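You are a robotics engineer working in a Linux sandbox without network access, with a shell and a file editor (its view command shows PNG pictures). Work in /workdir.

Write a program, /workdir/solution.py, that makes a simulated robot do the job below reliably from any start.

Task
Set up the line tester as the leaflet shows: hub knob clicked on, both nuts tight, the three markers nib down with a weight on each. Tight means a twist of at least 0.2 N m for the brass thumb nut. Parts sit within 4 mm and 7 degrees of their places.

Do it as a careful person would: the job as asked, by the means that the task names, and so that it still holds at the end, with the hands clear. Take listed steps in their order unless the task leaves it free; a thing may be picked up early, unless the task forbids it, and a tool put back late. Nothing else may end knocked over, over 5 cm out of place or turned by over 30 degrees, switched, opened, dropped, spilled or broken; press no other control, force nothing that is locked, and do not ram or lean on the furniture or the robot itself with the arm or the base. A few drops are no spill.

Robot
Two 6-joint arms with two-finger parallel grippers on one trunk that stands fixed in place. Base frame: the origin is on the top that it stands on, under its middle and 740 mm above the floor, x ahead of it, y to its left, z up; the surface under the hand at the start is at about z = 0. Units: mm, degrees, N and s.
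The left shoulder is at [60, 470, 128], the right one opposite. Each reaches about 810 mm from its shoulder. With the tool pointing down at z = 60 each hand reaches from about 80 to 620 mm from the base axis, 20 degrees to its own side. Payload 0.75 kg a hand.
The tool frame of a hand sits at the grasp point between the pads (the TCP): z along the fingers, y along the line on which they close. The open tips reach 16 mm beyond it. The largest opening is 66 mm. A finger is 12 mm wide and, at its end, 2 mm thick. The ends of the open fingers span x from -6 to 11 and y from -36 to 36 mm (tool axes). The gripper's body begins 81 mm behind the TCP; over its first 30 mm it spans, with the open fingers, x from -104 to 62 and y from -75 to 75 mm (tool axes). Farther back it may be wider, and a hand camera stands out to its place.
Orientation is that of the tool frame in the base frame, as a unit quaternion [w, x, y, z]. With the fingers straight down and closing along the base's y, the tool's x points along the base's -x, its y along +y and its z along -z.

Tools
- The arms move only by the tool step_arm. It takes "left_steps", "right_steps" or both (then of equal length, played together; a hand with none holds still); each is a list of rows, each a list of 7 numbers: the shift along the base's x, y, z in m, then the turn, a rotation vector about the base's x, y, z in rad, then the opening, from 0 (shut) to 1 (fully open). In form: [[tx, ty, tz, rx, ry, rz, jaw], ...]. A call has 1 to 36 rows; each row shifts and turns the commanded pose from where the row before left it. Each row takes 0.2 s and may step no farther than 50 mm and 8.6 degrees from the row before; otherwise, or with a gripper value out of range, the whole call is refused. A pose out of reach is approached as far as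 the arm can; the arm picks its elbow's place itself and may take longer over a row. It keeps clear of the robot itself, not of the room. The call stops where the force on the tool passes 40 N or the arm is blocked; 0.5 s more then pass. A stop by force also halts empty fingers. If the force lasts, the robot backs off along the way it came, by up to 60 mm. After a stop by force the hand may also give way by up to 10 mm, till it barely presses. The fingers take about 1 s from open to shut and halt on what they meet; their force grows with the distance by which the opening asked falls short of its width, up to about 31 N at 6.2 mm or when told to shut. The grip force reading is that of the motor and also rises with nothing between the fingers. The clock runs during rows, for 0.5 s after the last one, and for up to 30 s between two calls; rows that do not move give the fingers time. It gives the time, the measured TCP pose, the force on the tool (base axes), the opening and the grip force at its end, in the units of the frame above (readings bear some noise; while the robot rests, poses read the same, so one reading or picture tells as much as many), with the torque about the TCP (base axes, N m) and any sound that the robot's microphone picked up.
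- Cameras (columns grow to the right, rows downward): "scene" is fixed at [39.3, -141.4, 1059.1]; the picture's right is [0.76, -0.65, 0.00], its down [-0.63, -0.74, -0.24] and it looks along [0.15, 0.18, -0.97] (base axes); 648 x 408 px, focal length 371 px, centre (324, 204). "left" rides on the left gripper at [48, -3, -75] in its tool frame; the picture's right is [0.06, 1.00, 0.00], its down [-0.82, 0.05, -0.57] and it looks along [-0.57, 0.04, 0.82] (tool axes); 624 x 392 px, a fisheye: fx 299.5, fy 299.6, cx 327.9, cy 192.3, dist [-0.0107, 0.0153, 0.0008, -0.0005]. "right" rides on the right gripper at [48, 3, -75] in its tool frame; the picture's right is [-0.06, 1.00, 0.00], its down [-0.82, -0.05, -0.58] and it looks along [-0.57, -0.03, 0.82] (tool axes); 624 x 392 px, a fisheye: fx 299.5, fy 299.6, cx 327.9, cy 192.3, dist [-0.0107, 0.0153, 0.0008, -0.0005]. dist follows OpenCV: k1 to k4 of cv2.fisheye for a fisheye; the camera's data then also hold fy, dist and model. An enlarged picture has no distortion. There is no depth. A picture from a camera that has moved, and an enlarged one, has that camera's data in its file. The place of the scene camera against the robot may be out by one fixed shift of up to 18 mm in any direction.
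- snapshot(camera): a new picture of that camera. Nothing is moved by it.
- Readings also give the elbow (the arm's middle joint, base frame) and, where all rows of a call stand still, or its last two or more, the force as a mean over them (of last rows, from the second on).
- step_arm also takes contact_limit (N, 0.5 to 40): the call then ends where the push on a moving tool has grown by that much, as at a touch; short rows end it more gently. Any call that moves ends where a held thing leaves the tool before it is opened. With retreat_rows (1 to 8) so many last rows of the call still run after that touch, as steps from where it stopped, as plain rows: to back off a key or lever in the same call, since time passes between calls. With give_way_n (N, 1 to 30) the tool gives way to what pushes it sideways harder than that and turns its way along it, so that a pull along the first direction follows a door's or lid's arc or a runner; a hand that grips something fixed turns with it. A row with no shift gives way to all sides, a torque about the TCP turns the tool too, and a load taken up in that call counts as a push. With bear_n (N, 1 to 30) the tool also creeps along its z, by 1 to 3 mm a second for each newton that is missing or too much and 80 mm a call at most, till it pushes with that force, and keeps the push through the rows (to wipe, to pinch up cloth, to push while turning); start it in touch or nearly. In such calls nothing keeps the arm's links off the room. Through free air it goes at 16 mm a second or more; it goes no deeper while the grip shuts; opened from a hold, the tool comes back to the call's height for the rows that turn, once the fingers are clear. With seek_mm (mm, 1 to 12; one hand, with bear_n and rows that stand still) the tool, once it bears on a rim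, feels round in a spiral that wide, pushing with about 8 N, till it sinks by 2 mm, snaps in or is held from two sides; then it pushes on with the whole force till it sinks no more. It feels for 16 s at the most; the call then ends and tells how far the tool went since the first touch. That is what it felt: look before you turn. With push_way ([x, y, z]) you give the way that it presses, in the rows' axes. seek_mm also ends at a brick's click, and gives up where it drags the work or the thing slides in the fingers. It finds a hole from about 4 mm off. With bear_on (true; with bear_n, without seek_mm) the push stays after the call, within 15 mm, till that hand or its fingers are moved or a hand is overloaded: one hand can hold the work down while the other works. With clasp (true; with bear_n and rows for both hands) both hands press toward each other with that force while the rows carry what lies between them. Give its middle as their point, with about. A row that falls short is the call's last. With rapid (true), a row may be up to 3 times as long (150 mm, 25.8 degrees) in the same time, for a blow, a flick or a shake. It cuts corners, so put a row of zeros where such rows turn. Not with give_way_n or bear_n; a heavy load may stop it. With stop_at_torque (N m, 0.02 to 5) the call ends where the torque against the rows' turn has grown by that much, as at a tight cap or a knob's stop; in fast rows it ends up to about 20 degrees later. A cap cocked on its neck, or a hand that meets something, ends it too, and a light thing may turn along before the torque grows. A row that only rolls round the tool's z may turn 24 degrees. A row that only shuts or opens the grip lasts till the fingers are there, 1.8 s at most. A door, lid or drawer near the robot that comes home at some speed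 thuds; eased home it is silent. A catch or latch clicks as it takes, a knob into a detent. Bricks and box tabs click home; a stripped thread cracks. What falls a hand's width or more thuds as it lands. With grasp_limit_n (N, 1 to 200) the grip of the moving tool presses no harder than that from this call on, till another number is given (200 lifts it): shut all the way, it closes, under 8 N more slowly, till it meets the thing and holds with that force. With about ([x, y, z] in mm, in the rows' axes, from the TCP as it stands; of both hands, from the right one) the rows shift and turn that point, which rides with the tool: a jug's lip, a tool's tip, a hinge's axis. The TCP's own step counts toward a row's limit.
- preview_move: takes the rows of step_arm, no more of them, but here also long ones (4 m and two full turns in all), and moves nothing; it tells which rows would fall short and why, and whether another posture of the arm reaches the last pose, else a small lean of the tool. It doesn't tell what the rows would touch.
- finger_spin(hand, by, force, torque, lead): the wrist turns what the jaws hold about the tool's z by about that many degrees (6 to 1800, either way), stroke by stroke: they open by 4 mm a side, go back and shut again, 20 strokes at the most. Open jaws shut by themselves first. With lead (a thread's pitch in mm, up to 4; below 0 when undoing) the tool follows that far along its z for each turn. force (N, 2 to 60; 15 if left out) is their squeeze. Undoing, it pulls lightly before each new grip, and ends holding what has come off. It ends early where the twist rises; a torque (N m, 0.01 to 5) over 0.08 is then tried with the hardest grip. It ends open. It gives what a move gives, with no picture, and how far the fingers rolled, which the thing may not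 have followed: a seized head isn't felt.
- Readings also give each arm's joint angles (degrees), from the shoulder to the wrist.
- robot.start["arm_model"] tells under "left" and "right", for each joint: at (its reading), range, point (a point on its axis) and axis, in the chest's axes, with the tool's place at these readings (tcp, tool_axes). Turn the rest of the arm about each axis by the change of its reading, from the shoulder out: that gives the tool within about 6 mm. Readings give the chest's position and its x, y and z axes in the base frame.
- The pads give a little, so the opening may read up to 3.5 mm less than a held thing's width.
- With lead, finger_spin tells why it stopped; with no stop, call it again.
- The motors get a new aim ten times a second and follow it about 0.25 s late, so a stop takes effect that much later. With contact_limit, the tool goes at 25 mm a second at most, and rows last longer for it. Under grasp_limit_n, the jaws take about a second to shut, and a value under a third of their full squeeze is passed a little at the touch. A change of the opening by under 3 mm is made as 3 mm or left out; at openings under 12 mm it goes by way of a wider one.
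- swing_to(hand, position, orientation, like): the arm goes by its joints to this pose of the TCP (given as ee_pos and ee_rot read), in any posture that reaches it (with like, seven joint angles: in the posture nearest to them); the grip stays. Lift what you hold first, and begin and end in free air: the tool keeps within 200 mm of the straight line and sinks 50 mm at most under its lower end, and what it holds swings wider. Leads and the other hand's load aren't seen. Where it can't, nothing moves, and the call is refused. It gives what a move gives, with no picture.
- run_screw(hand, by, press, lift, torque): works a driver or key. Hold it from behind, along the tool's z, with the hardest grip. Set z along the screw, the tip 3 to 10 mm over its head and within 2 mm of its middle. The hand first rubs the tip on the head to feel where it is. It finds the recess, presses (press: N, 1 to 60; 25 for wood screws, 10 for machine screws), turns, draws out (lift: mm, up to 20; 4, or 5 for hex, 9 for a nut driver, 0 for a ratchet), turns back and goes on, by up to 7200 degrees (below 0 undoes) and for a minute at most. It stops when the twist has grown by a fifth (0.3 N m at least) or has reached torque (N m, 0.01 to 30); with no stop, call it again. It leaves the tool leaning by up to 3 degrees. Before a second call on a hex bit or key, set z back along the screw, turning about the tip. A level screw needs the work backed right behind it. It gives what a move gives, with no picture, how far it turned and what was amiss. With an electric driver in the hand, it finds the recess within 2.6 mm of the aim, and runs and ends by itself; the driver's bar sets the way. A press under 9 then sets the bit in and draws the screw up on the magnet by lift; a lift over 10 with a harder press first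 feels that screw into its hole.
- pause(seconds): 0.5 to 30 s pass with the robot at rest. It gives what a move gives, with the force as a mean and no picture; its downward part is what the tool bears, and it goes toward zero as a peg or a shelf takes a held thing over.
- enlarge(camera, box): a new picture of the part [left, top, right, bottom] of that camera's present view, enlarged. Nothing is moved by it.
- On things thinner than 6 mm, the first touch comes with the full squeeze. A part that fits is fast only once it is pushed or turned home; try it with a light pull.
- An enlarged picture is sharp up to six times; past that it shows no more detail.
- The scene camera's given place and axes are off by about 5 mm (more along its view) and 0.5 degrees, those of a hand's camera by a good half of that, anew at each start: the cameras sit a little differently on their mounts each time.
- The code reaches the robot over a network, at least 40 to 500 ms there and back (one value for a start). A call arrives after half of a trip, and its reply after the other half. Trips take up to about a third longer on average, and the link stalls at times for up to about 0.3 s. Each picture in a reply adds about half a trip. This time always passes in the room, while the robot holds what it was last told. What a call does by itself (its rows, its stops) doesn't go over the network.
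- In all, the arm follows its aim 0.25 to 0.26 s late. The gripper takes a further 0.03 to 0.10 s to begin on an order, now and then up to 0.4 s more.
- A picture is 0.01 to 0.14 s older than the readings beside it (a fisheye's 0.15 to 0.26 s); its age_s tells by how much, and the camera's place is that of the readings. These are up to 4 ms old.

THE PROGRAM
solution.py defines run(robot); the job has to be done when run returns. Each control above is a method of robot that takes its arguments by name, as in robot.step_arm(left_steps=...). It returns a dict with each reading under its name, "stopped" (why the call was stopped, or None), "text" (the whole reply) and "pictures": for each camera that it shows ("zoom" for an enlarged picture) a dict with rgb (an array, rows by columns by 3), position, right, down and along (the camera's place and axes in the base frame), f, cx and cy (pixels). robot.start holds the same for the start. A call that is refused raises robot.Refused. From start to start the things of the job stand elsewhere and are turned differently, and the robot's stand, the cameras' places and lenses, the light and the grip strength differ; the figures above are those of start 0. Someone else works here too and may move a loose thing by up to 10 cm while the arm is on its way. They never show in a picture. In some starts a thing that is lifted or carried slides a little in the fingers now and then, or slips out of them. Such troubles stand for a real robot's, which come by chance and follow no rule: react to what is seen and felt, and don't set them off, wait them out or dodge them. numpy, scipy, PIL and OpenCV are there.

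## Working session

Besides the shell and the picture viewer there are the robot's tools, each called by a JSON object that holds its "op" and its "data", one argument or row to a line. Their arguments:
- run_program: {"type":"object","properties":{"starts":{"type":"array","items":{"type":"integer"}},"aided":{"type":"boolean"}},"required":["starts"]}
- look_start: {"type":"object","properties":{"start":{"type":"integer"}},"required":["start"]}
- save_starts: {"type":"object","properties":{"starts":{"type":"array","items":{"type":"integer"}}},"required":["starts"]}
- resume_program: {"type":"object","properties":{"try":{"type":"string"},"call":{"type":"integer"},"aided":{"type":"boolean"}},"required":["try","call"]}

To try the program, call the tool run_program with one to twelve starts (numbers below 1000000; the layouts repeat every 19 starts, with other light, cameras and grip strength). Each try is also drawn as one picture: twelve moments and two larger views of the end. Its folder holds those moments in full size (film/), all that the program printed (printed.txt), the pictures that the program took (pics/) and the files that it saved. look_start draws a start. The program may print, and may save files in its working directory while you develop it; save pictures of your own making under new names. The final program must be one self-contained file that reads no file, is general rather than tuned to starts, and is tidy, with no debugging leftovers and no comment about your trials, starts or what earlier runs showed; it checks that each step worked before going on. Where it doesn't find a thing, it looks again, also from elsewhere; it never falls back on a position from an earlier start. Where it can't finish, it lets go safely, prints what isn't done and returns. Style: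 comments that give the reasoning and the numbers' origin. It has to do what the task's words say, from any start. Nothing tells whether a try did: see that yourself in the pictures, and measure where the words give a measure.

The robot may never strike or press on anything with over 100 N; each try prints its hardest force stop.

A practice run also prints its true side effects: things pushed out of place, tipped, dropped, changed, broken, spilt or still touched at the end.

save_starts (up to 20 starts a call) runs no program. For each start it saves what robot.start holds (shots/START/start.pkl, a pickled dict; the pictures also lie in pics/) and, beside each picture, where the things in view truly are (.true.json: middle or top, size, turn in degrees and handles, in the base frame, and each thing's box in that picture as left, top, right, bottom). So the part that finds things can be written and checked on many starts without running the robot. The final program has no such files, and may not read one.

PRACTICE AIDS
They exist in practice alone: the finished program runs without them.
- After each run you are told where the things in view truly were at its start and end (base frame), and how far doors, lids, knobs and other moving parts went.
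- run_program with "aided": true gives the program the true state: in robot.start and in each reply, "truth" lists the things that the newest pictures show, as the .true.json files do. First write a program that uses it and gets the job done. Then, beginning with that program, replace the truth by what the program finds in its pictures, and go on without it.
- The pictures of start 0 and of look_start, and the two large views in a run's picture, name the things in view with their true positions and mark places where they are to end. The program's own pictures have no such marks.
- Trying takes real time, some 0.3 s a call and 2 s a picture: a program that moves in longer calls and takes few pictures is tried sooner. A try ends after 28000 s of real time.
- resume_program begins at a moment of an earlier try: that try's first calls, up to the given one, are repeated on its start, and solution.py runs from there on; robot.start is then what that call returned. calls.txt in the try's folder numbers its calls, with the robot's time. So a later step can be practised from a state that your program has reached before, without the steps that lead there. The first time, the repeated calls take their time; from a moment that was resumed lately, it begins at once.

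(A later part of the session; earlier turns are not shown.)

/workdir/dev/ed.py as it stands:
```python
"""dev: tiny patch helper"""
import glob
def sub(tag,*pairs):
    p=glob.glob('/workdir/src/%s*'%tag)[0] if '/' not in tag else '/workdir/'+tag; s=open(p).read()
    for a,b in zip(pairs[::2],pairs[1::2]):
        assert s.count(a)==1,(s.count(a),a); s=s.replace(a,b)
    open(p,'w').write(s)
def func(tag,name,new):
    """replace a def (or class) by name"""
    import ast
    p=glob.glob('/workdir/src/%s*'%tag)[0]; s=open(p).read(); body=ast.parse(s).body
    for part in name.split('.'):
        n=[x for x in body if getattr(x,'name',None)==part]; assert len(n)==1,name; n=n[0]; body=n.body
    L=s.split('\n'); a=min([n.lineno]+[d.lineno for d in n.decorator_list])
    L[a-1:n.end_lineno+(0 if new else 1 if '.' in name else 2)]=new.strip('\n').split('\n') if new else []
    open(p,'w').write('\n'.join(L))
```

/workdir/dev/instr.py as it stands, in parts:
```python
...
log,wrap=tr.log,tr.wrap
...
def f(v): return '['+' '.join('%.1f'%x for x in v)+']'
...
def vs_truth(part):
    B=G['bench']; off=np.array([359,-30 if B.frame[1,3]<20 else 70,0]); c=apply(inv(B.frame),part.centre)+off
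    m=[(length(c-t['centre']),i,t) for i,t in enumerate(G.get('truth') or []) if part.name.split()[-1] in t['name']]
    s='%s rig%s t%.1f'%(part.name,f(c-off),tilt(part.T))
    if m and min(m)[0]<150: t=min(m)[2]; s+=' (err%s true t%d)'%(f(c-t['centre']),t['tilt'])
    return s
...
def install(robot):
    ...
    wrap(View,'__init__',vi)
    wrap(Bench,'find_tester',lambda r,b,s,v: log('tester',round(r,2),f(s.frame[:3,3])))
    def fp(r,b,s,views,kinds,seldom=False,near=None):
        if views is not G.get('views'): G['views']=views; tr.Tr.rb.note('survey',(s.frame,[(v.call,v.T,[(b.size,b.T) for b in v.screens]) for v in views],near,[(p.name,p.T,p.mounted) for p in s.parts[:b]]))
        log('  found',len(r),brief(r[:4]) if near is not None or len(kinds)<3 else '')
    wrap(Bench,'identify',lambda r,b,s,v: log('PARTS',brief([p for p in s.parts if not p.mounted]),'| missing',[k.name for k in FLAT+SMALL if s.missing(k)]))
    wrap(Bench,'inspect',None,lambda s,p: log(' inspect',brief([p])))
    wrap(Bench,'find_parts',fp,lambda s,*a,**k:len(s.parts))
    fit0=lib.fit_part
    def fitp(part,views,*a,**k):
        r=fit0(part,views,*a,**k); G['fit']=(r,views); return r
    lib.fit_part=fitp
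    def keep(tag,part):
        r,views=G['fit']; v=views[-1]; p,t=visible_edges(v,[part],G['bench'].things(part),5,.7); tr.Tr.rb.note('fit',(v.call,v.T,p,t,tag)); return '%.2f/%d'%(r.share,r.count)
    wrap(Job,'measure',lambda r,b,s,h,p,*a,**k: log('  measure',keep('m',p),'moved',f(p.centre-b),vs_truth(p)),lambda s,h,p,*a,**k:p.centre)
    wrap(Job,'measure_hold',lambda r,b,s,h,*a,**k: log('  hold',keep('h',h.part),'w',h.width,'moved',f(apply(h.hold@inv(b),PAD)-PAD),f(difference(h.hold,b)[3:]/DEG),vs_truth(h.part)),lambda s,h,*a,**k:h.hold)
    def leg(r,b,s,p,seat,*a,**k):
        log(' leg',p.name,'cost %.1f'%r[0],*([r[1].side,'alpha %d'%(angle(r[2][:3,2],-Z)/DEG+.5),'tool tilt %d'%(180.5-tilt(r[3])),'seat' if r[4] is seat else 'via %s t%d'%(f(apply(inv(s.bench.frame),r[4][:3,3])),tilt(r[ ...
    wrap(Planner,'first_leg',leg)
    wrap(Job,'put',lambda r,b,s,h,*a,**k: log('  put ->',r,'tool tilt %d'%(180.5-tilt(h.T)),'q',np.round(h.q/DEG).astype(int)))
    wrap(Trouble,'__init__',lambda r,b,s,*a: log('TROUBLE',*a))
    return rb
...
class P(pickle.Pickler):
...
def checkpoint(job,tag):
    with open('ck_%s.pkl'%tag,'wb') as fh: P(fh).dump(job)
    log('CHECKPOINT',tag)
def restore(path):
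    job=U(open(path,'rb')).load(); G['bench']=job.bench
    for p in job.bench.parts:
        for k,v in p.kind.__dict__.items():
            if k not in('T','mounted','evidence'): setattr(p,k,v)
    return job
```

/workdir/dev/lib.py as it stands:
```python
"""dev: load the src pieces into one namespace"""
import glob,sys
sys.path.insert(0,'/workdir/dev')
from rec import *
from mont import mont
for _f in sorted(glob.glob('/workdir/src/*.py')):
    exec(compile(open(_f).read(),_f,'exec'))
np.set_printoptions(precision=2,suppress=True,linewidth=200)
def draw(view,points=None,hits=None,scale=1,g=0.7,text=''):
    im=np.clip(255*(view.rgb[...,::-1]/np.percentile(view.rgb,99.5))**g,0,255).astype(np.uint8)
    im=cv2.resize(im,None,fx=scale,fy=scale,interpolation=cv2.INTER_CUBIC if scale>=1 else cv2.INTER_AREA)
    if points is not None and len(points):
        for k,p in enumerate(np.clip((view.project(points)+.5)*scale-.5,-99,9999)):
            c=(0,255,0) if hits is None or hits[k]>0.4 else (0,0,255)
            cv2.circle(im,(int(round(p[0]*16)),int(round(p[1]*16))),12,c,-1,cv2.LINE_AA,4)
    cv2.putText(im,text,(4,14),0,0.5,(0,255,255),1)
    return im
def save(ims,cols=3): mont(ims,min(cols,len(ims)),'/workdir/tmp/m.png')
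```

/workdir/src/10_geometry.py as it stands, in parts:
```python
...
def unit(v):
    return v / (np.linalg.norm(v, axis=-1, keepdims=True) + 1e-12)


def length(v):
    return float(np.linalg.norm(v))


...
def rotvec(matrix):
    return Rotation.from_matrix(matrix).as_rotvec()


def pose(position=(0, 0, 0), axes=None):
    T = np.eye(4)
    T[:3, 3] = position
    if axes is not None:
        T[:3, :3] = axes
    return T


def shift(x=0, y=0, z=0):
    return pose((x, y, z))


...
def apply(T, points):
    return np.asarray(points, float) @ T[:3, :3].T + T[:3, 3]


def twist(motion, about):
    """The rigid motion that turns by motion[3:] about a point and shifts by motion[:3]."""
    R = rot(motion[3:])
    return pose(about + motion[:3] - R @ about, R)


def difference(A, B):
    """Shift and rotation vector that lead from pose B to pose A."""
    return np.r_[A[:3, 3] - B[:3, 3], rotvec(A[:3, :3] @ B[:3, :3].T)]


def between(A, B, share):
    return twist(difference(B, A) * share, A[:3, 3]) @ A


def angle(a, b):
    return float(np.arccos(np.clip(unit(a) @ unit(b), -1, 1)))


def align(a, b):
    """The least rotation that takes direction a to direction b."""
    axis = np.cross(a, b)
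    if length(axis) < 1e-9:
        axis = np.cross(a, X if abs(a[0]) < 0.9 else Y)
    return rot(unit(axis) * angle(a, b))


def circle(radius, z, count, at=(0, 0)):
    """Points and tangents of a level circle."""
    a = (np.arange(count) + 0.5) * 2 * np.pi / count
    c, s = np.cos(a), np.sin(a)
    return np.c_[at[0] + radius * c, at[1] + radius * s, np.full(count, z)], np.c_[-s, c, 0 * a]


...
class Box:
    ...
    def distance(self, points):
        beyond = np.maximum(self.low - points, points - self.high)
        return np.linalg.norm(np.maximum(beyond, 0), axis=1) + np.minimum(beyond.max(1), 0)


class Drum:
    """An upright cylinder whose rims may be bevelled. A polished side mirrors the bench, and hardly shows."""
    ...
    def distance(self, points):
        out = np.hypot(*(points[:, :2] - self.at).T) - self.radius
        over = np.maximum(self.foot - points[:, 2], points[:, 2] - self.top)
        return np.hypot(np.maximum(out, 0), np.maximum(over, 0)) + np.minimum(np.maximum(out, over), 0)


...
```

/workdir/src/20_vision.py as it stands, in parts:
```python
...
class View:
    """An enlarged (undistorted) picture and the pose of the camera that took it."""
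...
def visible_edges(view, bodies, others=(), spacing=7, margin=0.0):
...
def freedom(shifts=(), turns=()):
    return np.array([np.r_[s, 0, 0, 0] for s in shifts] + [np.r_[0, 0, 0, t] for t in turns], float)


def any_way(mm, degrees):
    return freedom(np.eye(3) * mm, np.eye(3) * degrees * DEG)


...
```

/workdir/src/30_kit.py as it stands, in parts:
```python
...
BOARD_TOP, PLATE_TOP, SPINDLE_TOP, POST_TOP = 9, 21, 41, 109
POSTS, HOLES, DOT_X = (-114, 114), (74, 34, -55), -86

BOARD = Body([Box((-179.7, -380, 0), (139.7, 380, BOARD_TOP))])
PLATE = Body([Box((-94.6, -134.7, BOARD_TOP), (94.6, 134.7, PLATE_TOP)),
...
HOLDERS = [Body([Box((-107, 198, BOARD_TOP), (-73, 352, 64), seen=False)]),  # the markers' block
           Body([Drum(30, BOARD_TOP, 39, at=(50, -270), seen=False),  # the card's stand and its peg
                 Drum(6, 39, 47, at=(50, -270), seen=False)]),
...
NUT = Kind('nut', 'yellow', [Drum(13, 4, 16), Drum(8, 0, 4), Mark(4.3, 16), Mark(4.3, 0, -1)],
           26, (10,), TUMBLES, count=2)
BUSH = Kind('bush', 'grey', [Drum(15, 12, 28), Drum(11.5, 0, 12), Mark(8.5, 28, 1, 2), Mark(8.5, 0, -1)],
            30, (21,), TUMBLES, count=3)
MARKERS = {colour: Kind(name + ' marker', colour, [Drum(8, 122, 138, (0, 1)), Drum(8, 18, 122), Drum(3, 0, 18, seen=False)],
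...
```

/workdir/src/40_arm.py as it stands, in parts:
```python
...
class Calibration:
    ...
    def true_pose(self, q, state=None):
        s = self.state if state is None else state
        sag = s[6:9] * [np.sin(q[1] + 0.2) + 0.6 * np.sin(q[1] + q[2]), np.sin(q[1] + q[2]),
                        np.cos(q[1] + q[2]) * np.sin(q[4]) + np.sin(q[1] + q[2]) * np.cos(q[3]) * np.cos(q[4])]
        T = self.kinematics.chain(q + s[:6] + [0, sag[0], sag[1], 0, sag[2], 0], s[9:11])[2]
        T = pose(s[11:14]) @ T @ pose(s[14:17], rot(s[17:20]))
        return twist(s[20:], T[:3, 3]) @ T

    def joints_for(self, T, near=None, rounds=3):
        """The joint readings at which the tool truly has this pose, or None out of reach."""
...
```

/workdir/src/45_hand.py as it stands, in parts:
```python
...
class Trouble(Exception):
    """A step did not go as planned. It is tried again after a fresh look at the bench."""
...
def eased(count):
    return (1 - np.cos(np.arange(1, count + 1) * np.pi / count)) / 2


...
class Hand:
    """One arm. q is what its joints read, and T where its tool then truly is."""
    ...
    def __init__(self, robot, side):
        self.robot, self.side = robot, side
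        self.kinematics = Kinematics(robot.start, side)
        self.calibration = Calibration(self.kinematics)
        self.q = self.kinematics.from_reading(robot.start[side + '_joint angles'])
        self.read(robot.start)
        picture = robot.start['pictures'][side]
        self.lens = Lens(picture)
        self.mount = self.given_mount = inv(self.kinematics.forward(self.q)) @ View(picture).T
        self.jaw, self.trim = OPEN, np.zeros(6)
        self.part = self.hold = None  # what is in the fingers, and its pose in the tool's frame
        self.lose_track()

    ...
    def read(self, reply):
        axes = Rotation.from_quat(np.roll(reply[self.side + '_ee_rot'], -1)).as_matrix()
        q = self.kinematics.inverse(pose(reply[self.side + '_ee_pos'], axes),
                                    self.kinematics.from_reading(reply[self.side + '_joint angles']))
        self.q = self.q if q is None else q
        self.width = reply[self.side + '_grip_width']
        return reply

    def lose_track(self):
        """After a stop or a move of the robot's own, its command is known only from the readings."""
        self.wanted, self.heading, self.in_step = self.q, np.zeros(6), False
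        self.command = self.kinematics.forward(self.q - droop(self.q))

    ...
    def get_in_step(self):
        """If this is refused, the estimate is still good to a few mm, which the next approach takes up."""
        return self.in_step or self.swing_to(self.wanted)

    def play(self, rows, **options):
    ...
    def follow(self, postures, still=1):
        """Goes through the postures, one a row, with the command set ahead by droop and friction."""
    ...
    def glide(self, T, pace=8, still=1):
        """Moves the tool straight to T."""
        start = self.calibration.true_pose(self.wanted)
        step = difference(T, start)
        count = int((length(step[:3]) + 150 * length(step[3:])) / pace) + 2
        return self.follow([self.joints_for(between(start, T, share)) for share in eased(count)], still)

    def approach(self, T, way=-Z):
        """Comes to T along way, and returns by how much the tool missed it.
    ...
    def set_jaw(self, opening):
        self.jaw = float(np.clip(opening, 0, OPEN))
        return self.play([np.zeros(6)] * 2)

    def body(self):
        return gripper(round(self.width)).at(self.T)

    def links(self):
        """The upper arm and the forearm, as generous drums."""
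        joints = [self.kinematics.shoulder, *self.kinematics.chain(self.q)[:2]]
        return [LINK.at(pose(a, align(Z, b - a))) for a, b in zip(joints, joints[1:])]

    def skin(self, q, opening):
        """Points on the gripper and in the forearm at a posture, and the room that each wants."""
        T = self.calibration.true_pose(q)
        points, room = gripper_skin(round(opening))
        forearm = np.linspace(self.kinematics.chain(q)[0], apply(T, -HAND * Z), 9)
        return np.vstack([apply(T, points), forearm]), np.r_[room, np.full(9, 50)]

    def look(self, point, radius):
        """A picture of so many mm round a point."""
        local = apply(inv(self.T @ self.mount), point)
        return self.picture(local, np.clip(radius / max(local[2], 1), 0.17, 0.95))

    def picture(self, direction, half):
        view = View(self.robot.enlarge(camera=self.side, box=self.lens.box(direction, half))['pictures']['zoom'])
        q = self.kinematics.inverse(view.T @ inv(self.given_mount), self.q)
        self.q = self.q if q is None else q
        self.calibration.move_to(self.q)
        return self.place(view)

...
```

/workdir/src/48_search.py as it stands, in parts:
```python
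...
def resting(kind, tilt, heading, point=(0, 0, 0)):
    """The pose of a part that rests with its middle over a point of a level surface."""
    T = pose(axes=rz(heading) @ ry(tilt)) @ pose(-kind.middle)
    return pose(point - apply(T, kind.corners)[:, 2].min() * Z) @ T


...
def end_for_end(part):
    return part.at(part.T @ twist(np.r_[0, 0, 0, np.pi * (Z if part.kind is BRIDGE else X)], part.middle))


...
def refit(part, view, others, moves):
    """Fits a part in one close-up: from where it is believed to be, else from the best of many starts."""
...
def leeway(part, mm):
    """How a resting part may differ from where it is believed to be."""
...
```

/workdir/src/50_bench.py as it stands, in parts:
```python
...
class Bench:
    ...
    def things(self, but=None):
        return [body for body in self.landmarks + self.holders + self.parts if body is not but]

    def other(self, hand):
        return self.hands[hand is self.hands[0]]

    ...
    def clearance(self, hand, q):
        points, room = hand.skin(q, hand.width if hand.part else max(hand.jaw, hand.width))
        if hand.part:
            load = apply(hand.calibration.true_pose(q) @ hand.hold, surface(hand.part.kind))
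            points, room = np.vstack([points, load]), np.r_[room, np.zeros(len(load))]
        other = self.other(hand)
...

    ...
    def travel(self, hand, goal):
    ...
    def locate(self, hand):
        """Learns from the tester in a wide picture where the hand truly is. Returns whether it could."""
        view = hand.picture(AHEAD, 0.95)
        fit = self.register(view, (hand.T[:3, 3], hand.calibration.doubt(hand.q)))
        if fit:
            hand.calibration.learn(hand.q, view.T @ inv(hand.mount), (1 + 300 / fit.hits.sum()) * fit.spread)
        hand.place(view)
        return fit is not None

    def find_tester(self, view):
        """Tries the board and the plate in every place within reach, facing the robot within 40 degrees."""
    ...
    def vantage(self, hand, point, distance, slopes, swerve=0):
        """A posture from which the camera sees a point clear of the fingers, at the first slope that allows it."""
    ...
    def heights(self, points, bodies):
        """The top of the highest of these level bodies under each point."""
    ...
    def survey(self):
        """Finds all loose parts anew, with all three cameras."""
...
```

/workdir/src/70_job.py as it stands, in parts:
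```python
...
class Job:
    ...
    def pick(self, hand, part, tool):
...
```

```bash
cd /workdir && cat > src/60_plan.py <<'E'
# ---------------------------------------------------------------------------
# Planning: which hand takes a part, how, and where it is set down in between.
# ---------------------------------------------------------------------------

SPARE = 10  # the jaws open this much wider than a part: five times the hand's error on each side
# The card is wider than the jaws, so it is pinched 7 mm inside its rim. The jaws come on at one
# opening, and let it down onto the turntable at another, the widest that clears the turntable.
CARD_GRIP, CARD_TAKE, CARD_LEAVE = 73, 22, 40


@functools.lru_cache(None)
def holds(kind):
    """Poses of a part in the tool's frame: its axis crosses the pads, at every 10 degrees."""
    spins = (90, -90) if kind is BRIDGE else (0,)
    return [pose(PAD * (Z if kind is NUT and not pitch else 1), ry((180 + pitch) * DEG) @ rz(spin * DEG)) @ shift(z=-grip)
            for pitch in range(0, 360, 10) for grip in kind.grips for spin in spins]


def rim_grip(side, pitch=0):
    """The tool's pose on the card's rim, pointing at its middle, with the camera on one side."""
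    return pose((-CARD_GRIP, 0, 1), ry((90 + pitch) * DEG) @ rz(side * 90 * DEG)) @ pose(-PAD)


def pick_rise(part):
    """How far a part is lifted straight up: a marker has to leave its block."""
    return 70 if part.kind in MARKERS.values() else 35


class Planner:
    def __init__(self, bench):
        self.bench = bench

    def reach(self, hand, tools, near):
        """The cost of keeping near the joints' stops along these poses, and their postures."""
        postures = []
        for tool in tools:
            near = hand.calibration.joints_for(tool, near, 1)
            postures.append(near)
            if hand.kinematics.room(near) < 3:
                return np.inf, None
        room = min(map(hand.kinematics.room, postures))
        return 4 * np.exp(-room / 6) + 0.1 * (abs(near[3]) + abs(near[5])), postures

    def squeeze(self, hand, q, opening, obstacles, offsets):
        """The cost of coming near to things, with the hand in a posture and shifted from there."""
        points, room = hand.skin(q, opening)
        gaps = self.bench.gaps(np.vstack([points + offset for offset in offsets]), np.tile(room, len(offsets)), obstacles)
        return 3 * np.exp(-gaps / 2.5).sum() if gaps.min() > 0.4 else np.inf

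    def roomiest(self, hand, options, opening, obstacles):
        """The cost and tool pose of the best option: (cost so far, posture, tool pose, offsets on its way in)."""
        best = np.inf, None
        for cost, q, tool, offsets in sorted(options, key=lambda option: option[0]):
            if cost + 0.4 < best[0] and cost + self.squeeze(hand, q, opening, obstacles, offsets[:1]) < best[0]:
                cost += self.squeeze(hand, q, opening, obstacles, offsets)
                best = min(best, (cost, tool), key=lambda entry: entry[0])
        return best

    def station(self, hand, part, T, hold, rise):
        """The best turn about a part's axis from which to hold it at T: the cost and the tool's pose."""
        options = []
        for spin in range(0, 1 if part.kind is BRIDGE else 360, 15):
            tool = T @ pose(axes=rz(spin * DEG)) @ inv(hold)
            if tool[2, 2] < -0.42 and abs(tool[2, 1]) < 0.3:
                cost, postures = self.reach(hand, (tool, shift(z=rise) @ tool), hand.REST)
                # A steep tool is steadier, and a camera that looks down sees more of the board.
                cost += 2.5 * (1 + tool[2, 2]) + 3 * abs(tool[2, 1]) + 1 + (tool @ hand.mount)[2, 2]
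                if postures:
                    options.append((cost, postures[0], tool, np.outer((0, 14, 30), Z)))
        return self.roomiest(hand, options, part.width + SPARE, self.bench.things(part) + self.bench.furniture + [part.at(T)])

    def card_station(self, hand, T, grips, opening, left_out):
        """The best side from which to hold the card at T, in one of these grips."""
        options = []
        for heading, (rank, grip) in itertools.product(range(0, 360, 6), enumerate(grips)):
            tool = T @ pose(axes=rz(heading * DEG)) @ grip
            back = -unit(tool[:3, 2] * [1, 1, 0])
            offsets = [-3 * Z, 15 * back, 30 * back, 25 * Z]
            cost, postures = self.reach(hand, (tool, pose(30 * back) @ tool, shift(z=70) @ tool), hand.LEVEL)
            if postures:
                options.append((cost + 0.7 * rank, postures[0], tool, offsets))
        obstacles = [body for body in self.bench.things() + self.bench.furniture if body not in left_out]
        return self.roomiest(hand, options, opening, obstacles)

    def card_place(self, hand, seat, hold, left_out):
        """The fingers' rail reaches 75 mm under the card, so the card goes on tilted, far rim first."""
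        grips = [pose(80 * np.sin(tilt * DEG) * Z, ry(tilt * DEG)) @ inv(hold) for tilt in (10.5, 12, 13.5, 15)]
        return self.card_station(hand, seat, grips, CARD_LEAVE, left_out)

    def card_leg(self, card, seat, left_out=()):
        """Cost, hand, hold and the tool's pose at the pick."""
        legs = []
        for hand, side in itertools.product(self.bench.hands, (-1, 1)):
            grips, hold = [rim_grip(side, pitch) for pitch in (14, 24, 28, 32, 36)], inv(rim_grip(side))
            cost, tool = self.card_station(hand, card.T, grips, CARD_TAKE, [card, *left_out])
            if tool is not None:
                legs.append((cost + self.card_place(hand, seat, hold, [card, *left_out])[0], hand, hold, tool))
        return min(legs, key=lambda leg: leg[0], default=(np.inf,))

    def stations(self, part, T, rise, only=None):
        """For each hand and hold with which a part can be had at T, the cost and the tool's pose."""
        keys = only or itertools.product(self.bench.hands, range(len(holds(part.kind))))
        found = {(hand, k): self.station(hand, part, T, holds(part.kind)[k], rise) for hand, k in keys}
        return {key: entry for key, entry in found.items() if entry[1] is not None}

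    def free_spots(self, part, wishes):
        """For each wished point, a level and roomy place near it."""
        bench = self.bench
        spots = apply(bench.frame, list(itertools.product(range(-240, 130, 12), range(-432, 433, 12), [0])))
        rim = circle(part.size + 10, 0, 8)[0]
        around = np.array([bench.heights(spots + step, bench.landmarks + bench.holders[:len(HOLDERS)]) for step in rim])
        spots = (spots + around[0][:, None] * Z)[(np.ptp(around, axis=0) < 1) & (around[0] < BOARD_TOP + 1)]
        room = np.min([body.distance(spots + 15 * Z) for body in bench.things(part)[2:] + bench.furniture[1:]], axis=0)
        spots, room = spots[room > part.size + 10], np.minimum(room[room > part.size + 10], 55 + part.size)
        best = {np.argmax(room - 0.2 * np.linalg.norm(spots - wish, axis=1)) for wish in wishes if len(spots)}
        return spots[list(best)]

    def first_leg(self, part, seat, rise):
        """Cost, hand, hold, the tool's pose at the pick, and the part's next place on its way to the seat.

        A part that neither hand can take there in one hold is set down on the way, standing or
        lying, and taken anew: that passes it to the other hand, or turns it over.
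        """
        toppled = bool(part.T[2, 2] < 0.5)
        starts = [part.T] + [end_for_end(part).T] * (part.kind in (RING, SLEEVE) and toppled)
        only = [(hand, 0) for hand in self.bench.hands] if part.kind is NUT else None  # spun about the tool's z
        picks = [self.stations(part, T, pick_rise(part)) for T in starts]
        onward = [(0, seat, self.stations(part, seat, rise, only))]

        def best_leg(*places):
            legs = [(4 + rest + cost + there[key][0], key[0], holds(part.kind)[key[1]], tool, T)
                    for stations in places for rest, T, there in onward
                    for key, (cost, tool) in stations.items() if key in there]
            return min(legs, key=lambda leg: leg[0], default=(np.inf,))

        if best_leg(*picks)[0] > 10 + min((cost for stations in picks for cost, _ in stations.values()), default=np.inf):
            stances = [(0, 0)] + [(90, heading) for heading in range(0, 360, 45)] * toppled
            wishes = [part.centre, *(np.array([260, y, 0]) for y in (0, -110, 110))]  # where both arms reach
            poses = [resting(part.kind, tilt * DEG, heading * DEG, spot) for spot in self.free_spots(part, wishes)
                     for tilt, heading in stances if tilt or part.kind not in MARKERS.values()]
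            stops = [(T, self.stations(part, T, 35)) for T in poses]
            for _ in range(2):
                onward = onward[:1] + [(best_leg(stations)[0], T, stations) for T, stations in stops]
        return best_leg(*picks)
E
cd dev && cat > plan0.py <<'E'
"""offline plan of the whole job from a survey checkpoint"""
from instr import *
from multiprocessing import Pool
def one(d):
    job=restore(d+'/ck_a.pkl'); B=job.bench; F=B.frame; P=job.planner; out=[]; t0=time.time()
    B.holders=[b.at(F) for b in HOLDERS+KEEP_OFF]
    steps=[(RING,0,21,20),(TURNTABLE,0,29,12),(CARD,0,37,0),(KNOB,0,39,20),(SLEEVE,-114,21,88),(SLEEVE,114,21,88),(BRIDGE,0,79,30),(NUT,-114,91,18),(NUT,114,91,18)]+[(BUSH,y,79,12) for y in HOLES]+[(k,y,39,68) for k,y in zip(MARKERS.values(),HOLES)]+[(WEIGHT,y,166,11) for y in HOLES]
    for kind,y,z,depth in steps:
        seat=F@shift(0,y,z); loose=[p for p in B.parts if p.kind is kind and not p.mounted]
        if not loose: continue
        p=min(loose,key=lambda p:length(p.centre-seat[:3,3])); s=kind.name.split()[-1][:2]+':'
        if kind is CARD:
            l=P.card_leg(p,seat); s+='%.0f'%l[0]
            if l[0]<99:
                c,t=P.card_place(l[1],seat,l[2],[p]); s+='%s(p%d az%d>t%.1f az%d)'%(l[1].side[0],-np.arcsin(l[3][2,2])/DEG+.5,np.arctan2(l[3][1,2],l[3][0,2])/DEG,-np.arcsin(t[2,2])/DEG,np.arctan2(t[1,2],t[0,2])/DEG)
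        else:
            for _ in range(5):
                l=P.first_leg(p,seat,depth+20)
                if len(l)==1: s+='FAIL'; break
                s+='%s%.0f'%(l[1].side[0],l[0]); p.T=l[4]
                if l[4] is seat: break
        p.T=seat; p.mounted=True; out.append(s)
    return d[-7:]+' %ds '%(time.time()-t0)+' '.join(out)
if __name__=='__main__':
    with Pool(2) as p:
        for s in p.imap(one,sys.argv[1:]): print(s)
E
export OMP_NUM_THREADS=1 OPENBLAS_NUM_THREADS=1; python plan0.py ../runs/010_start*
```

```text
_start0 25s ri:r8 tu:l6 ca:6r(p28 az47>t15.0 az59) kn:r6 sl:r5 sl:l6 br:r6 nu:r8 nu:l10 bu:r8 bu:r8 bu:r7 ma:l6 ma:l6 ma:l7 we:l6 we:l8 we:l15l8
_start1 17s ri:r8 tu:l7 ca:5r(p28 az48>t15.0 az114) kn:r6 sl:r5 sl:r7 br:r6 nu:r8 nu:l17l8 bu:r8 bu:r7 bu:r7 ma:l6 ma:l6 ma:l7 we:l6 we:l6
start10 23s ri:r8 tu:l6 ca:6r(p32 az-23>t15.0 az72) kn:r6 sl:r5 sl:r6 br:r6 nu:r10 nu:l7 bu:r8 bu:r7 bu:FAIL ma:l6 ma:l6 ma:l7 we:l6 we:l7 we:l8
start11 27s ri:r7 tu:l6 ca:6r(p28 az48>t15.0 az120) kn:r6 sl:r5 sl:l7 br:r6 nu:r7 nu:l16l7 bu:r8 bu:r7 bu:r7 ma:l6 ma:l7 ma:l7 we:l17l8
start12 19s ri:r8 tu:l6 ca:6r(p32 az48>t15.0 az54) kn:r6 sl:r10 sl:r6 br:r6 nu:r8 nu:l19l7 bu:r8 bu:r7 bu:r7 ma:l6 ma:l6 ma:l7 we:l7 we:l6 we:l7
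start13 14s ri:r7 tu:l6 ca:6r(p32 az-5>t15.0 az114) kn:r6 sl:r5 sl:r6 br:r6 nu:r7 nu:l7 bu:r7 bu:r7 bu:r6 ma:l6 ma:l6 ma:l7 we:l6
_start2 22s ri:r7 tu:l6 ca:6r(p32 az-6>t15.0 az113) kn:r6 sl:r5 sl:r16r9 br:r6 nu:r7 nu:l7 bu:r8 bu:FAIL bu:r7 ma:l6 ma:l7 ma:l7
_start3 22s ri:r8 tu:l7 ca:6r(p32 az107>t15.0 az113) kn:r6 sl:r5 sl:r10 br:r6 nu:r8 nu:l16l7 bu:r7 bu:FAIL bu:r7 ma:l6 ma:l6 ma:l7
_start4 24s ri:r9 tu:l6 ca:5r(p28 az114>t13.5 az72) kn:r7 sl:r6 sl:l5 br:l6 nu:r8 nu:l8 bu:l8 bu:r8 bu:FAIL ma:l6 ma:l6 ma:l6 we:l6 we:l6 we:l6
_start7 13s ri:r12 tu:l6 ca:5r(p28 az48>t15.0 az114) kn:r7 sl:r6 sl:l6 br:l6 nu:r8 nu:l7 bu:l9 bu:r8 bu:FAIL ma:l6 ma:l6 ma:l6 we:l9
_start8 16s ri:r9 tu:l6 ca:5r(p28 az114>t15.0 az114) kn:r7 sl:r6 sl:r10 br:l6 nu:r7 nu:l17l8 bu:l9 bu:r8 bu:FAIL ma:l6 ma:l6 ma:l6 we:l6
_start9 41s ri:r11 tu:l6 ca:6r(p28 az114>t15.0 az108) kn:r15r9 sl:r6 sl:r16l6 br:l6 nu:r8 nu:l24l17l7 bu:r9 bu:l8 bu:r8 ma:l5 ma:l6 ma:l6 we:l6 we:l6
```

```bash
cd /workdir && cat > src/70_job.py <<'E'
# ---------------------------------------------------------------------------
# Handling: taking a part, and putting it on. Each is measured in the hand's own camera just before
# the last few cm, so that the arm's errors cancel.
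# ---------------------------------------------------------------------------

class Fitter:
    def __init__(self, bench):
        self.bench, self.planner = bench, Planner(bench)

    def go_to(self, hand, tool, like=Hand.REST):
        self.bench.rest(self.bench.other(hand))
        self.bench.travel(hand, hand.joints_for(tool, like))

    def settle(self, hand, tool, within, point=PAD):
        """Brings the tool down to a pose until a point of it is within so many mm, sideways."""
        for tries in range(6):
            hand.approach(tool)
            miss = apply(hand.T, point) - apply(tool, point)
            if length(miss[:2]) < within * (1 + tries / 8) and abs(miss[2]) < 2:
                break

    def measure(self, hand, part, mm=3):
        """Fits a resting part in a fresh close-up. Where it is, 70 % or more of its edges show."""
        believed = part.T
        view = hand.look(part.centre, 55 + part.size)
        fit = refit(part, view, self.bench.things(part), leeway(part, mm))
        if fit.share < 0.4:
            part.T = believed
        return fit.share >= 0.4

    def check_grip(self, hand):
        """The pads give, so the opening reads up to 3.5 mm less than the part's width."""
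        if not max(hand.part.width - 8, 0.5) < hand.width < hand.part.width + 3:
            raise Trouble(f'the {hand.part.name} is not squarely in the fingers')

    def measure_hold(self, hand):
        """Fits the part between the fingers: it can slide along the pads and swivel between them."""
        self.check_grip(hand)
        part = hand.part
        view = hand.look(apply(hand.T @ hand.hold, part.middle), 45 + part.size)
        x, y, z = hand.T[:3, :3].T
        pad = apply(hand.T, PAD)
        moves = freedom([3 * x, 0.5 * y, 3 * z], np.array([0.5 * x, 5 * y, 0.5 * z]) * DEG)
        moves[:, :3] += np.cross(moves[:, 3:], part.centre - pad)
        if refit(part, view, self.bench.things(part), moves).share > 0.4:
            hand.hold = inv(hand.T) @ part.T
        part.T = hand.T @ hand.hold

    def over(self, part, tool):
        """How far the tool must rise for the fingertips to be level with the part's top."""
        return apply(part.T, part.corners)[:, 2].max() - apply(tool, PAD)[2] + 9

    def pick(self, hand, part, tool):
        grip, over = inv(part.T) @ tool, self.over(part, tool)
        hand.jaw = min(OPEN, part.width + SPARE)
        self.go_to(hand, shift(z=over + 20) @ tool)
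        if not self.measure(hand, part):
            raise Trouble(f'the {part.name} is not where it was')
        tool = part.T @ grip
        self.settle(hand, shift(z=over + 3) @ tool, 1.2)
        hand.glide(tool)
        miss = hand.T[:3, 3] - tool[:3, 3]
        if length(miss) > 6:
            raise Trouble(f'something is in the way beside the {part.name}')
        if length(miss) > 1.3:
            hand.glide(pose(-miss) @ tool)
        hand.set_jaw(0)
        hand.part, hand.hold, hand.source = part, inv(hand.T) @ part.T, part.T
        # The pads centre the part, and square its axis (the bridge's length) to themselves.
        middle, axis = apply(hand.hold, part.middle), hand.hold[:3, 1 if part.kind is BRIDGE else 2]
        hand.hold = twist(np.r_[-middle * Y, rotvec(align(axis, axis * [1, 0, 1]))], middle) @ hand.hold
        try:
            self.check_grip(hand)
        except Trouble:
            hand.part = None
            raise
        hand.glide(shift(z=pick_rise(part)) @ tool, still=3)
        self.measure_hold(hand)

    def lower(self, hand, tool, depth, point):
        """Lowers the last depth mm to a pose. Where the part stands on a rim, it is led round in small circles.

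        The arm is soft, 0.45 N a mm, so a command 3 to 20 mm too deep is a light push.
        """
        for level in [level for level in (depth - 8, depth - 26) if level > 5] + [-3]:
            hand.glide(shift(z=level) @ tool, 6)
            for radius in (1, 1.9, 2.8, None):
                if (apply(hand.T, point) - apply(tool, point))[2] < max(level, -0.5) + 4:
                    break
                if radius is None:
                    return False
                turns = np.arange(1, 12) * np.pi / 4
                hand.follow([hand.joints_for(shift(radius * np.cos(a), radius * np.sin(a), level) @ tool)
                             for a in turns] + [hand.joints_for(shift(z=level) @ tool)])
        return True

    def hover(self, hand, tool, mouth, rise):
        """A pose above tool, drawn aside so that the camera sees the mouth past the part, 11 degrees off the tool's axis."""
        above = shift(z=rise) @ tool
        x, _, z = apply(inv(above), mouth) - hand.mount[:3, 3]
        aside = pose(np.clip(x + 0.19 * z, -26, 0) * unit(tool[:3, 0] * [1, 1, 0])) @ above
        q = hand.calibration.joints_for(aside)
        return aside if hand.part.size < 40 and hand.kinematics.room(q) > 2 and self.bench.clearance(hand, q) > 10 else above

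    def put(self, hand, place, depth=0, host=None):
        """Lowers the held part to a place, of which the last depth mm are on or in the host."""
        part, mouth = hand.part, apply(place, depth * Z)
        for attempt in range(3):
            tool = self.planner.station(hand, part, place, hand.hold, depth + 15)[1]
            if tool is None:
                raise Trouble(f'the {part.name} sits too far askew in the fingers')
            aim = tool @ hand.hold
            self.go_to(hand, self.hover(hand, tool, mouth, depth + 20))
            if depth:
                self.bench.locate(hand)
            self.measure_hold(hand)
            if host:
                before = host.T
                self.measure(hand, host, 1.5)
                aim, host.T = pose(apply(host.T @ inv(before), mouth) - mouth) @ aim, before
            tool, foot = aim @ inv(hand.hold), hand.hold[:3, 3]
            hand.approach(shift(z=depth + 10) @ tool)
            if depth:
                self.settle(hand, shift(z=depth + 4) @ tool, 0.6, foot)
            if self.lower(hand, tool, depth, foot):
                return
            hand.glide(shift(z=depth + 20) @ tool)
        raise Trouble(f'the {part.name} does not go down onto its place')

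    def let_go(self, hand):
        """Opens, rises clear, and looks where the part has come to rest."""
        part, hand.part = hand.part, None
        part.T = hand.T @ hand.hold
        hand.set_jaw(part.width + SPARE)
        hand.glide(shift(z=self.over(part, hand.T) + 20) @ hand.calibration.true_pose(hand.wanted), still=3)
        if not self.measure(hand, part):
            raise Trouble(f'the {part.name} is not where it was put')

    def press_home(self, hand):
        """Push fits take up to 25 N."""
        for force in (28, 30):
            reply = hand.play([np.zeros(6)] * 25, bear_n=force, push_way=[0, 0, -1])
            hand.lose_track()
            hand.get_in_step()
            if any(sound in reply['text'] for sound in ('snap', 'click')):
                return
        raise Trouble('the hub knob did not click')

    def tighten(self, hand):
        for _ in range(5):
            reply = hand.read(self.bench.robot.finger_spin(hand=hand.side, by=1800, force=15, torque=0.3, lead=1.25))
            if reply['stopped'] or 'twist' in reply['text']:
                break
        hand.lose_track()
        return reply

    def pick_card(self, hand, card, hold, tool):
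        """Pinches the rim from above at a slant, and lets the card tip into line with the pads as it rises."""
        back = -unit(tool[:3, 2] * [1, 1, 0])
        hand.jaw = CARD_TAKE
        self.go_to(hand, pose(26 * back + 25 * Z) @ tool, hand.LEVEL)
        self.bench.locate(hand)
        grip = inv(card.T) @ tool
        if not self.measure(hand, card):
            raise Trouble('the card is not where it was')
        tool = card.T @ grip
        self.settle(hand, pose(22 * back) @ tool, 2)
        hand.glide(tool, 5)
        hand.set_jaw(0)
        hand.part, hand.hold, hand.source = card, hold, card.T
        pad, pivot = apply(tool, PAD), card.centre - STAND_RADIUS * back
        tip = rotvec(align(card.T[:3, 2], (tool @ hold)[:3, 2]))
        arc = [pose(pivot - pad + rot(share * tip) @ (pad - pivot)) @ tool for share in eased(10)]
        hand.follow([hand.joints_for(T) for T in arc], 0)
        hand.glide(shift(z=25) @ arc[-1])
        self.check_grip(hand)

    def watch_card(self, hand, watcher):
        """The holding hand's camera sees the card edge on, so the other hand looks for it."""
        self.check_grip(hand)
        card = hand.part
        card.T = hand.T @ hand.hold
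        view = watcher.look(card.centre, 115)
        view.screens.append(hand.body())
        if refit(card, view, self.bench.things(card), any_way(4, 1.5)).share < 0.4:
            raise Trouble('the card does not show where the fingers should have it')
        hand.hold = inv(hand.T) @ card.T

    def put_card(self, hand, seat):
        """Threads the card over the hub till its far rim lies on the turntable, then lets the near rim down."""
        bench, card, watcher = self.bench, hand.part, self.bench.other(hand)
        tool = self.planner.card_place(hand, seat, hand.hold, [card])[1]
        if tool is None:
            raise Trouble('no room for the hand beside the turntable')
        aim = tool @ hand.hold
        self.go_to(hand, shift(z=25) @ tool, hand.LEVEL)
        card.T = hand.T @ hand.hold
        post = bench.vantage(watcher, aim[:3, 3], 260, (85, 78, 71, 64, 57, 50))
        if post is None:
            raise Trouble('no place from which to watch the card')
        watcher.jaw = OPEN
        bench.travel(watcher, post)
        bench.locate(watcher)
        self.watch_card(hand, watcher)
        for _ in range(5):
            self.settle(hand, shift(z=10) @ aim @ inv(hand.hold), 0.6, hand.hold[:3, 3])
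            self.watch_card(hand, watcher)
            if length((card.T - aim)[:2, 3]) < 0.9:
                break
        tool = aim @ inv(hand.hold)
        self.lower(hand, shift(z=2) @ tool, 0, hand.hold[:3, 3])
        self.watch_card(hand, watcher)
        if length((card.T - aim)[:2, 3]) > 2.2 or (card.T - aim)[2, 3] > 3:
            raise Trouble('the card does not go over the hub')
        hand.part = None
        for opening in (14, CARD_LEAVE):
            hand.set_jaw(opening)
        hand.glide(pose(-26 * unit(tool[:3, 2] * [1, 1, 0])) @ tool, 4, 3)
        card.T = seat
        if not self.measure(watcher, card):
            raise Trouble('the card does not lie on the turntable')
E
cat > src/80_run.py <<'E'
# ---------------------------------------------------------------------------
# The job.
# ---------------------------------------------------------------------------

class Step:
    """One line of the leaflet: a kind of part, its seat, the height at which it meets what takes it, and that."""

    def __init__(self, kind, y, z, mouth, host=None):
        self.kind, self.y, self.z, self.depth, self.host, self.part = kind, y, z, mouth - z, host, None


class Job:
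    def __init__(self, robot):
        self.robot = robot
        self.bench = Bench(robot)
        self.fitter = Fitter(self.bench)
        self.steps = []

    def begin(self):
        bench = self.bench
        for hand in bench.hands:
            bench.rest(hand)
        view = View(self.robot.snapshot(camera='scene')['pictures']['scene'])
        view.screens = [body for hand in bench.hands for body in (hand.body(), *hand.links())]
        bench.find_tester(view)
        bench.survey()
        self.steps = self.leaflet()

    def leaflet(self):
        colours = max(itertools.permutations(MARKERS), key=lambda order: sum(self.bench.dots[pair] for pair in zip(HOLES, order)))
        turntable, bridge = Step(TURNTABLE, 0, 29, SPINDLE_TOP), Step(BRIDGE, 0, 79, POST_TOP)
        bushes = [Step(BUSH, y, 79, 91, bridge) for y in HOLES]
        markers = [Step(MARKERS[colour], bush.y, 39, 107, bush) for colour, bush in zip(colours, bushes)]
        return [Step(RING, 0, PLATE_TOP, SPINDLE_TOP), turntable, Step(CARD, 0, 37, 59, turntable),
                Step(KNOB, 0, 39, 59, turntable), *(Step(SLEEVE, y, PLATE_TOP, POST_TOP) for y in POSTS), bridge,
                *(Step(NUT, y, 91, POST_TOP) for y in POSTS), *bushes, *markers,
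                *(Step(WEIGHT, marker.y, 166, 177, marker) for marker in markers)]

    def seat(self, step):
        """Where a step's part belongs: upright, on the axis of its host as that was last seen."""
        seat = self.bench.frame @ shift(0, step.y, step.z)
        if step.host:
            host = step.host
            seat[:2, 3] = apply(host.part.T, (0, step.y - host.y, step.z + step.depth - host.z))[:2]
        return seat

    def fetch(self, step):
        """Gets a loose part for this step into a hand that can put it on, by way of other places if need be."""
        bench, fitter, seat = self.bench, self.fitter, self.seat(step)
        loose = [part for part in bench.parts if part.kind is step.kind and not part.mounted]
        if not loose:
            raise Trouble(f'no {step.kind.name} is to be seen')
        part = min(loose, key=lambda part: length(part.centre - seat[:3, 3]))
        if part.kind is CARD:
            cost, *leg = fitter.planner.card_leg(part, seat)
            if cost == np.inf:
                raise Trouble('no way to take the card')
            fitter.pick_card(leg[0], part, *leg[1:])
            return leg[0]
        for _ in range(6):
            cost, *leg = fitter.planner.first_leg(part, seat, step.depth + 20)
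            if cost == np.inf:
                break
            hand, hold, tool, place = leg
            part.T = tool @ hold
            fitter.pick(hand, part, tool)
            if place is seat:
                return hand
            fitter.put(hand, place)
            fitter.let_go(hand)
        raise Trouble(f'no way to take the {part.name}')

    def mount(self, step):
        fitter, seat = self.fitter, self.seat(step)
        hand = self.fetch(step)
        part = hand.part
        if step.kind is CARD:
            fitter.put_card(hand, seat)
        else:
            # The knob stops 3 mm short of its click, and a nut on the first turn of the thread.
            short = {KNOB: 3, NUT: step.depth - 1}.get(step.kind, 0)
            fitter.put(hand, seat @ shift(z=short), step.depth - short, step.host and step.host.part)
            if step.kind is KNOB:
                fitter.press_home(hand)
            if step.kind is NUT:
                fitter.tighten(hand)
            hand.hold = inv(hand.T) @ seat
            fitter.let_go(hand)
        if length((part.T - seat)[:3, 3]) > 3.5 or angle(part.T[:3, 2], Z) > 5 * DEG:
            raise Trouble(f'the {part.name} does not sit in its place')
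        step.part, part.mounted = part, True
E
cd dev && python - <<'E'
from ed import *
sub('30',"30, (21,), TUMBLES","30, (21, 16), TUMBLES","26, (10,), TUMBLES","26, (10, 6.5), TUMBLES","Drum(30, BOARD_TOP, 39","Drum(STAND_RADIUS, BOARD_TOP, 39","(74, 34, -55), -86\n","(74, 34, -55), -86\nSTAND_RADIUS = 30\n")
sub('60',"pose(80 * np.sin(tilt * DEG) * Z, ry","pose((0.5, 0, 80 * np.sin(tilt * DEG)), ry","0.7 * rank","1.2 * rank")
sub('45',"self.part = self.hold = None  # what is in the fingers, and its pose in the tool's frame","self.part = self.hold = self.source = None  # what is in the fingers, its pose in the tool's frame, and where it lay")
sub('50','''        view = hand.picture(AHEAD, 0.95)
''','''        view = hand.picture(AHEAD, 0.95)
        view.screens.append(self.other(hand).body())
''','''        hand.place(view)
        return fit is not None''','''        return fit is not None''')
s=open('instr.py').read().replace("wrap(Job,'","wrap(Fitter,'")
s=s.replace('''    fit0=lib.fit_part
    def fitp(part,views,*a,**k):
        r=fit0(part,views,*a,**k); G['fit']=(r,views); return r
    lib.fit_part=fitp''','''    fit0=lib.refit
    def fitp(part,view,*a,**k):
        r=fit0(part,view,*a,**k); G['fit']=(r,[view],part.T); return r
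    lib.refit=fitp
    wrap(Fitter,'watch_card',lambda r,b,s,h,*a,**k: log('  watch',keep('w',h.part),'w',h.width,'moved',f(h.hold[:3,3]-b[:3,3]),f(difference(h.hold,b)[3:]/DEG),vs_truth(h.part)),lambda s,h,*a,**k:h.hold)
    wrap(Fitter,'lower',lambda r,b,s,h,t,d,p: log('  lower',r,f(apply(h.T,p)-apply(t,p)),'calls',tr.Tr.rb.n-b),lambda *a:tr.Tr.rb.n)
    wrap(Job,'mount',lambda r,b,s,st: (log('MOUNTED',st.kind.name),checkpoint(s,str(s.steps.index(st)+1))),lambda s,st: log('STEP',s.steps.index(st)+1,st.kind.name))''').replace("r,views=G['fit']; v=views[-1]; p,t=visible_edges(v,[part],","r,views,T=G['fit']; v=views[-1]; p,t=visible_edges(v,[part.at(T)],")
s=s.replace("log('  put ->',r,","log('  put',")
open('instr.py','w').write(s)
E
cd .. && cat > solution.py <<'E'
import sys; sys.path.insert(0,'/workdir/dev')
from instr import *
def run(robot):
    rb=install(robot); job=Job(rb); job.begin(); checkpoint(job,'0'); log(job.bench.dots)
    try:
        for step in job.steps: job.mount(step)
    except Trouble as t: print(t)
    log('cpu',time.process_time())
E
```

```text
(no output)
```

{"op": "run_program", "data": {
  "starts": [2,11],
  "aided": true
}}

```text
start 2: the program ran to its end; ended at 528 s after 206 calls; force stops 0; side effects: none; picture: runs/011_start2/film.png
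truly, at the start (base frame, mm): bearing ring middle [268.0, -309.0, 13.0], turned 71.0 degrees; black turntable middle [401.0, 240.0, 24.0], turned -90.0 degrees; round test card middle [409.0, -300.0, 40.0], turned -90.0 degrees; spacer sleeve middle [371.0, -439.0, 10.0], turned -2.0 degrees; spacer sleeve middle [301.0, -228.0, 38.0], turned -77.0 degrees; yellow bridge middle [209.0, -30.0, 25.0], turned -90.0 degrees; guide bush middle [362.0, -213.0, 23.0], turned 3.0 degrees; black sample marker middle [268.0, 245.0, 82.0], turned -90.0 degrees; steel weight middle [245.0, 343.0, 20.0], turned 123.0 degrees; guide bush middle [257.0, -390.0, 23.0], turned 84.0 degrees; blue sample marker middle [268.0, 185.0, 82.0], turned -90.0 degrees; steel weight middle [210.0, 198.0, 20.0], turned -154.0 degrees; guide bush middle [103.0, -222.0, 14.0], turned -95.0 degrees; red sample marker middle [268.0, 305.0, 82.0], turned -90.0 degrees; steel weight middle [179.0, 368.0, 12.0], turned -155.0 degrees; red hub knob middle [214.0, -375.0, 21.0], turned -90.0 degrees
truly, at the end (base frame, mm): black turntable middle [359.0, -30.0, 44.0], turned 90.0 degrees; round test card middle [358.0, -28.0, 58.0], turned -90.0 degrees; spacer sleeve middle [371.0, -439.0, 10.0], turned -2.0 degrees; spacer sleeve middle [301.0, -228.0, 38.0], turned -77.0 degrees; yellow bridge middle [209.0, -30.0, 25.0], turned -90.0 degrees; guide bush middle [362.0, -213.0, 23.0], turned 3.0 degrees; black sample marker middle [268.0, 245.0, 82.0], turned -90.0 degrees; steel weight middle [245.0, 343.0, 20.0], turned 123.0 degrees; guide bush middle [257.0, -390.0, 23.0], turned 84.0 degrees; blue sample marker middle [268.0, 185.0, 82.0], turned -90.0 degrees; steel weight middle [210.0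, 198.0, 20.0], turned -154.0 degrees; guide bush middle [103.0, -222.0, 14.0], turned -95.0 degrees; red sample marker middle [268.0, 305.0, 82.0], turned -90.0 degrees; steel weight middle [179.0, 368.0, 12.0], turned -155.0 degrees; red hub knob middle [214.0, -375.0, 21.0], turned -90.0 degrees; brass thumb nut middle [327.0, -408.0, 17.0], turned -48.0 degrees
the card does not sit in its place

start 11: the program ran to its end; ended at 603 s after 257 calls; force stops 0; side effects: none; picture: runs/011_start11/film.png
truly, at the start (base frame, mm): bearing ring middle [276.0, -249.0, 13.0], turned 41.0 degrees; black turntable middle [401.0, 240.0, 24.0], turned -90.0 degrees; round test card middle [409.0, -300.0, 40.0], turned -90.0 degrees; spacer sleeve middle [496.0, 6.0, 38.0], turned -54.0 degrees; spacer sleeve middle [281.0, -202.0, 38.0], turned -76.0 degrees; yellow bridge middle [209.0, -30.0, 25.0], turned -90.0 degrees; guide bush middle [404.0, -201.0, 23.0], turned -92.0 degrees; black sample marker middle [268.0, 245.0, 82.0], turned -90.0 degrees; steel weight middle [213.0, 272.0, 20.0], turned -143.0 degrees; guide bush middle [222.0, -347.0, 23.0], turned -24.0 degrees; blue sample marker middle [268.0, 185.0, 82.0], turned -90.0 degrees; steel weight middle [270.0, 377.0, 12.0], turned -175.0 degrees; guide bush middle [333.0, -202.0, 23.0], turned 24.0 degrees; red sample marker middle [268.0, 305.0, 82.0], turned -90.0 degrees; steel weight middle [336.0, 373.0, 12.0], turned -176.0 degrees; red hub knob middle [374.0, -390.0, 21.0], turned -7.0 degrees
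truly, at the end (base frame, mm): bearing ring middle [360.0, -30.0, 25.0], turned 26.0 degrees; black turntable middle [359.0, -30.0, 44.0], turned 106.0 degrees; round test card middle [360.0, -30.0, 38.0], turned -11.0 degrees; spacer sleeve middle [359.0, 84.0, 50.0], turned 34.0 degrees; spacer sleeve middle [359.0, -144.0, 50.0], turned -136.0 degrees; yellow bridge middle [208.0, -33.0, 25.0], turned -90.0 degrees; guide bush middle [404.0, -201.0, 23.0], turned -92.0 degrees; black sample marker middle [268.0, 245.0, 82.0], turned -90.0 degrees; steel weight middle [213.0, 272.0, 20.0], turned -143.0 degrees; guide bush middle [222.0, -347.0, 23.0], turned -24.0 degrees; blue sample marker middle [268.0, 186.0, 82.0], turned -90.0 degrees; steel weight middle [270.0, 377.0, 12.0], turned -175.0 degrees; guide bush middle [333.0, -202.0, 23.0], turned 24.0 degrees; red sample marker middle [268.0, 305.0, 82.0], turned -90.0 degrees; steel weight middle [336.0, 373.0, 12.0], turned -176.0 degrees; red hub knob middle [359.0, -30.0, 51.0], turned 44.0 degrees
the right arm stopped: stopped in row 7 (right hand): the held thing left the tool; the commanded pose is now the measured one
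```

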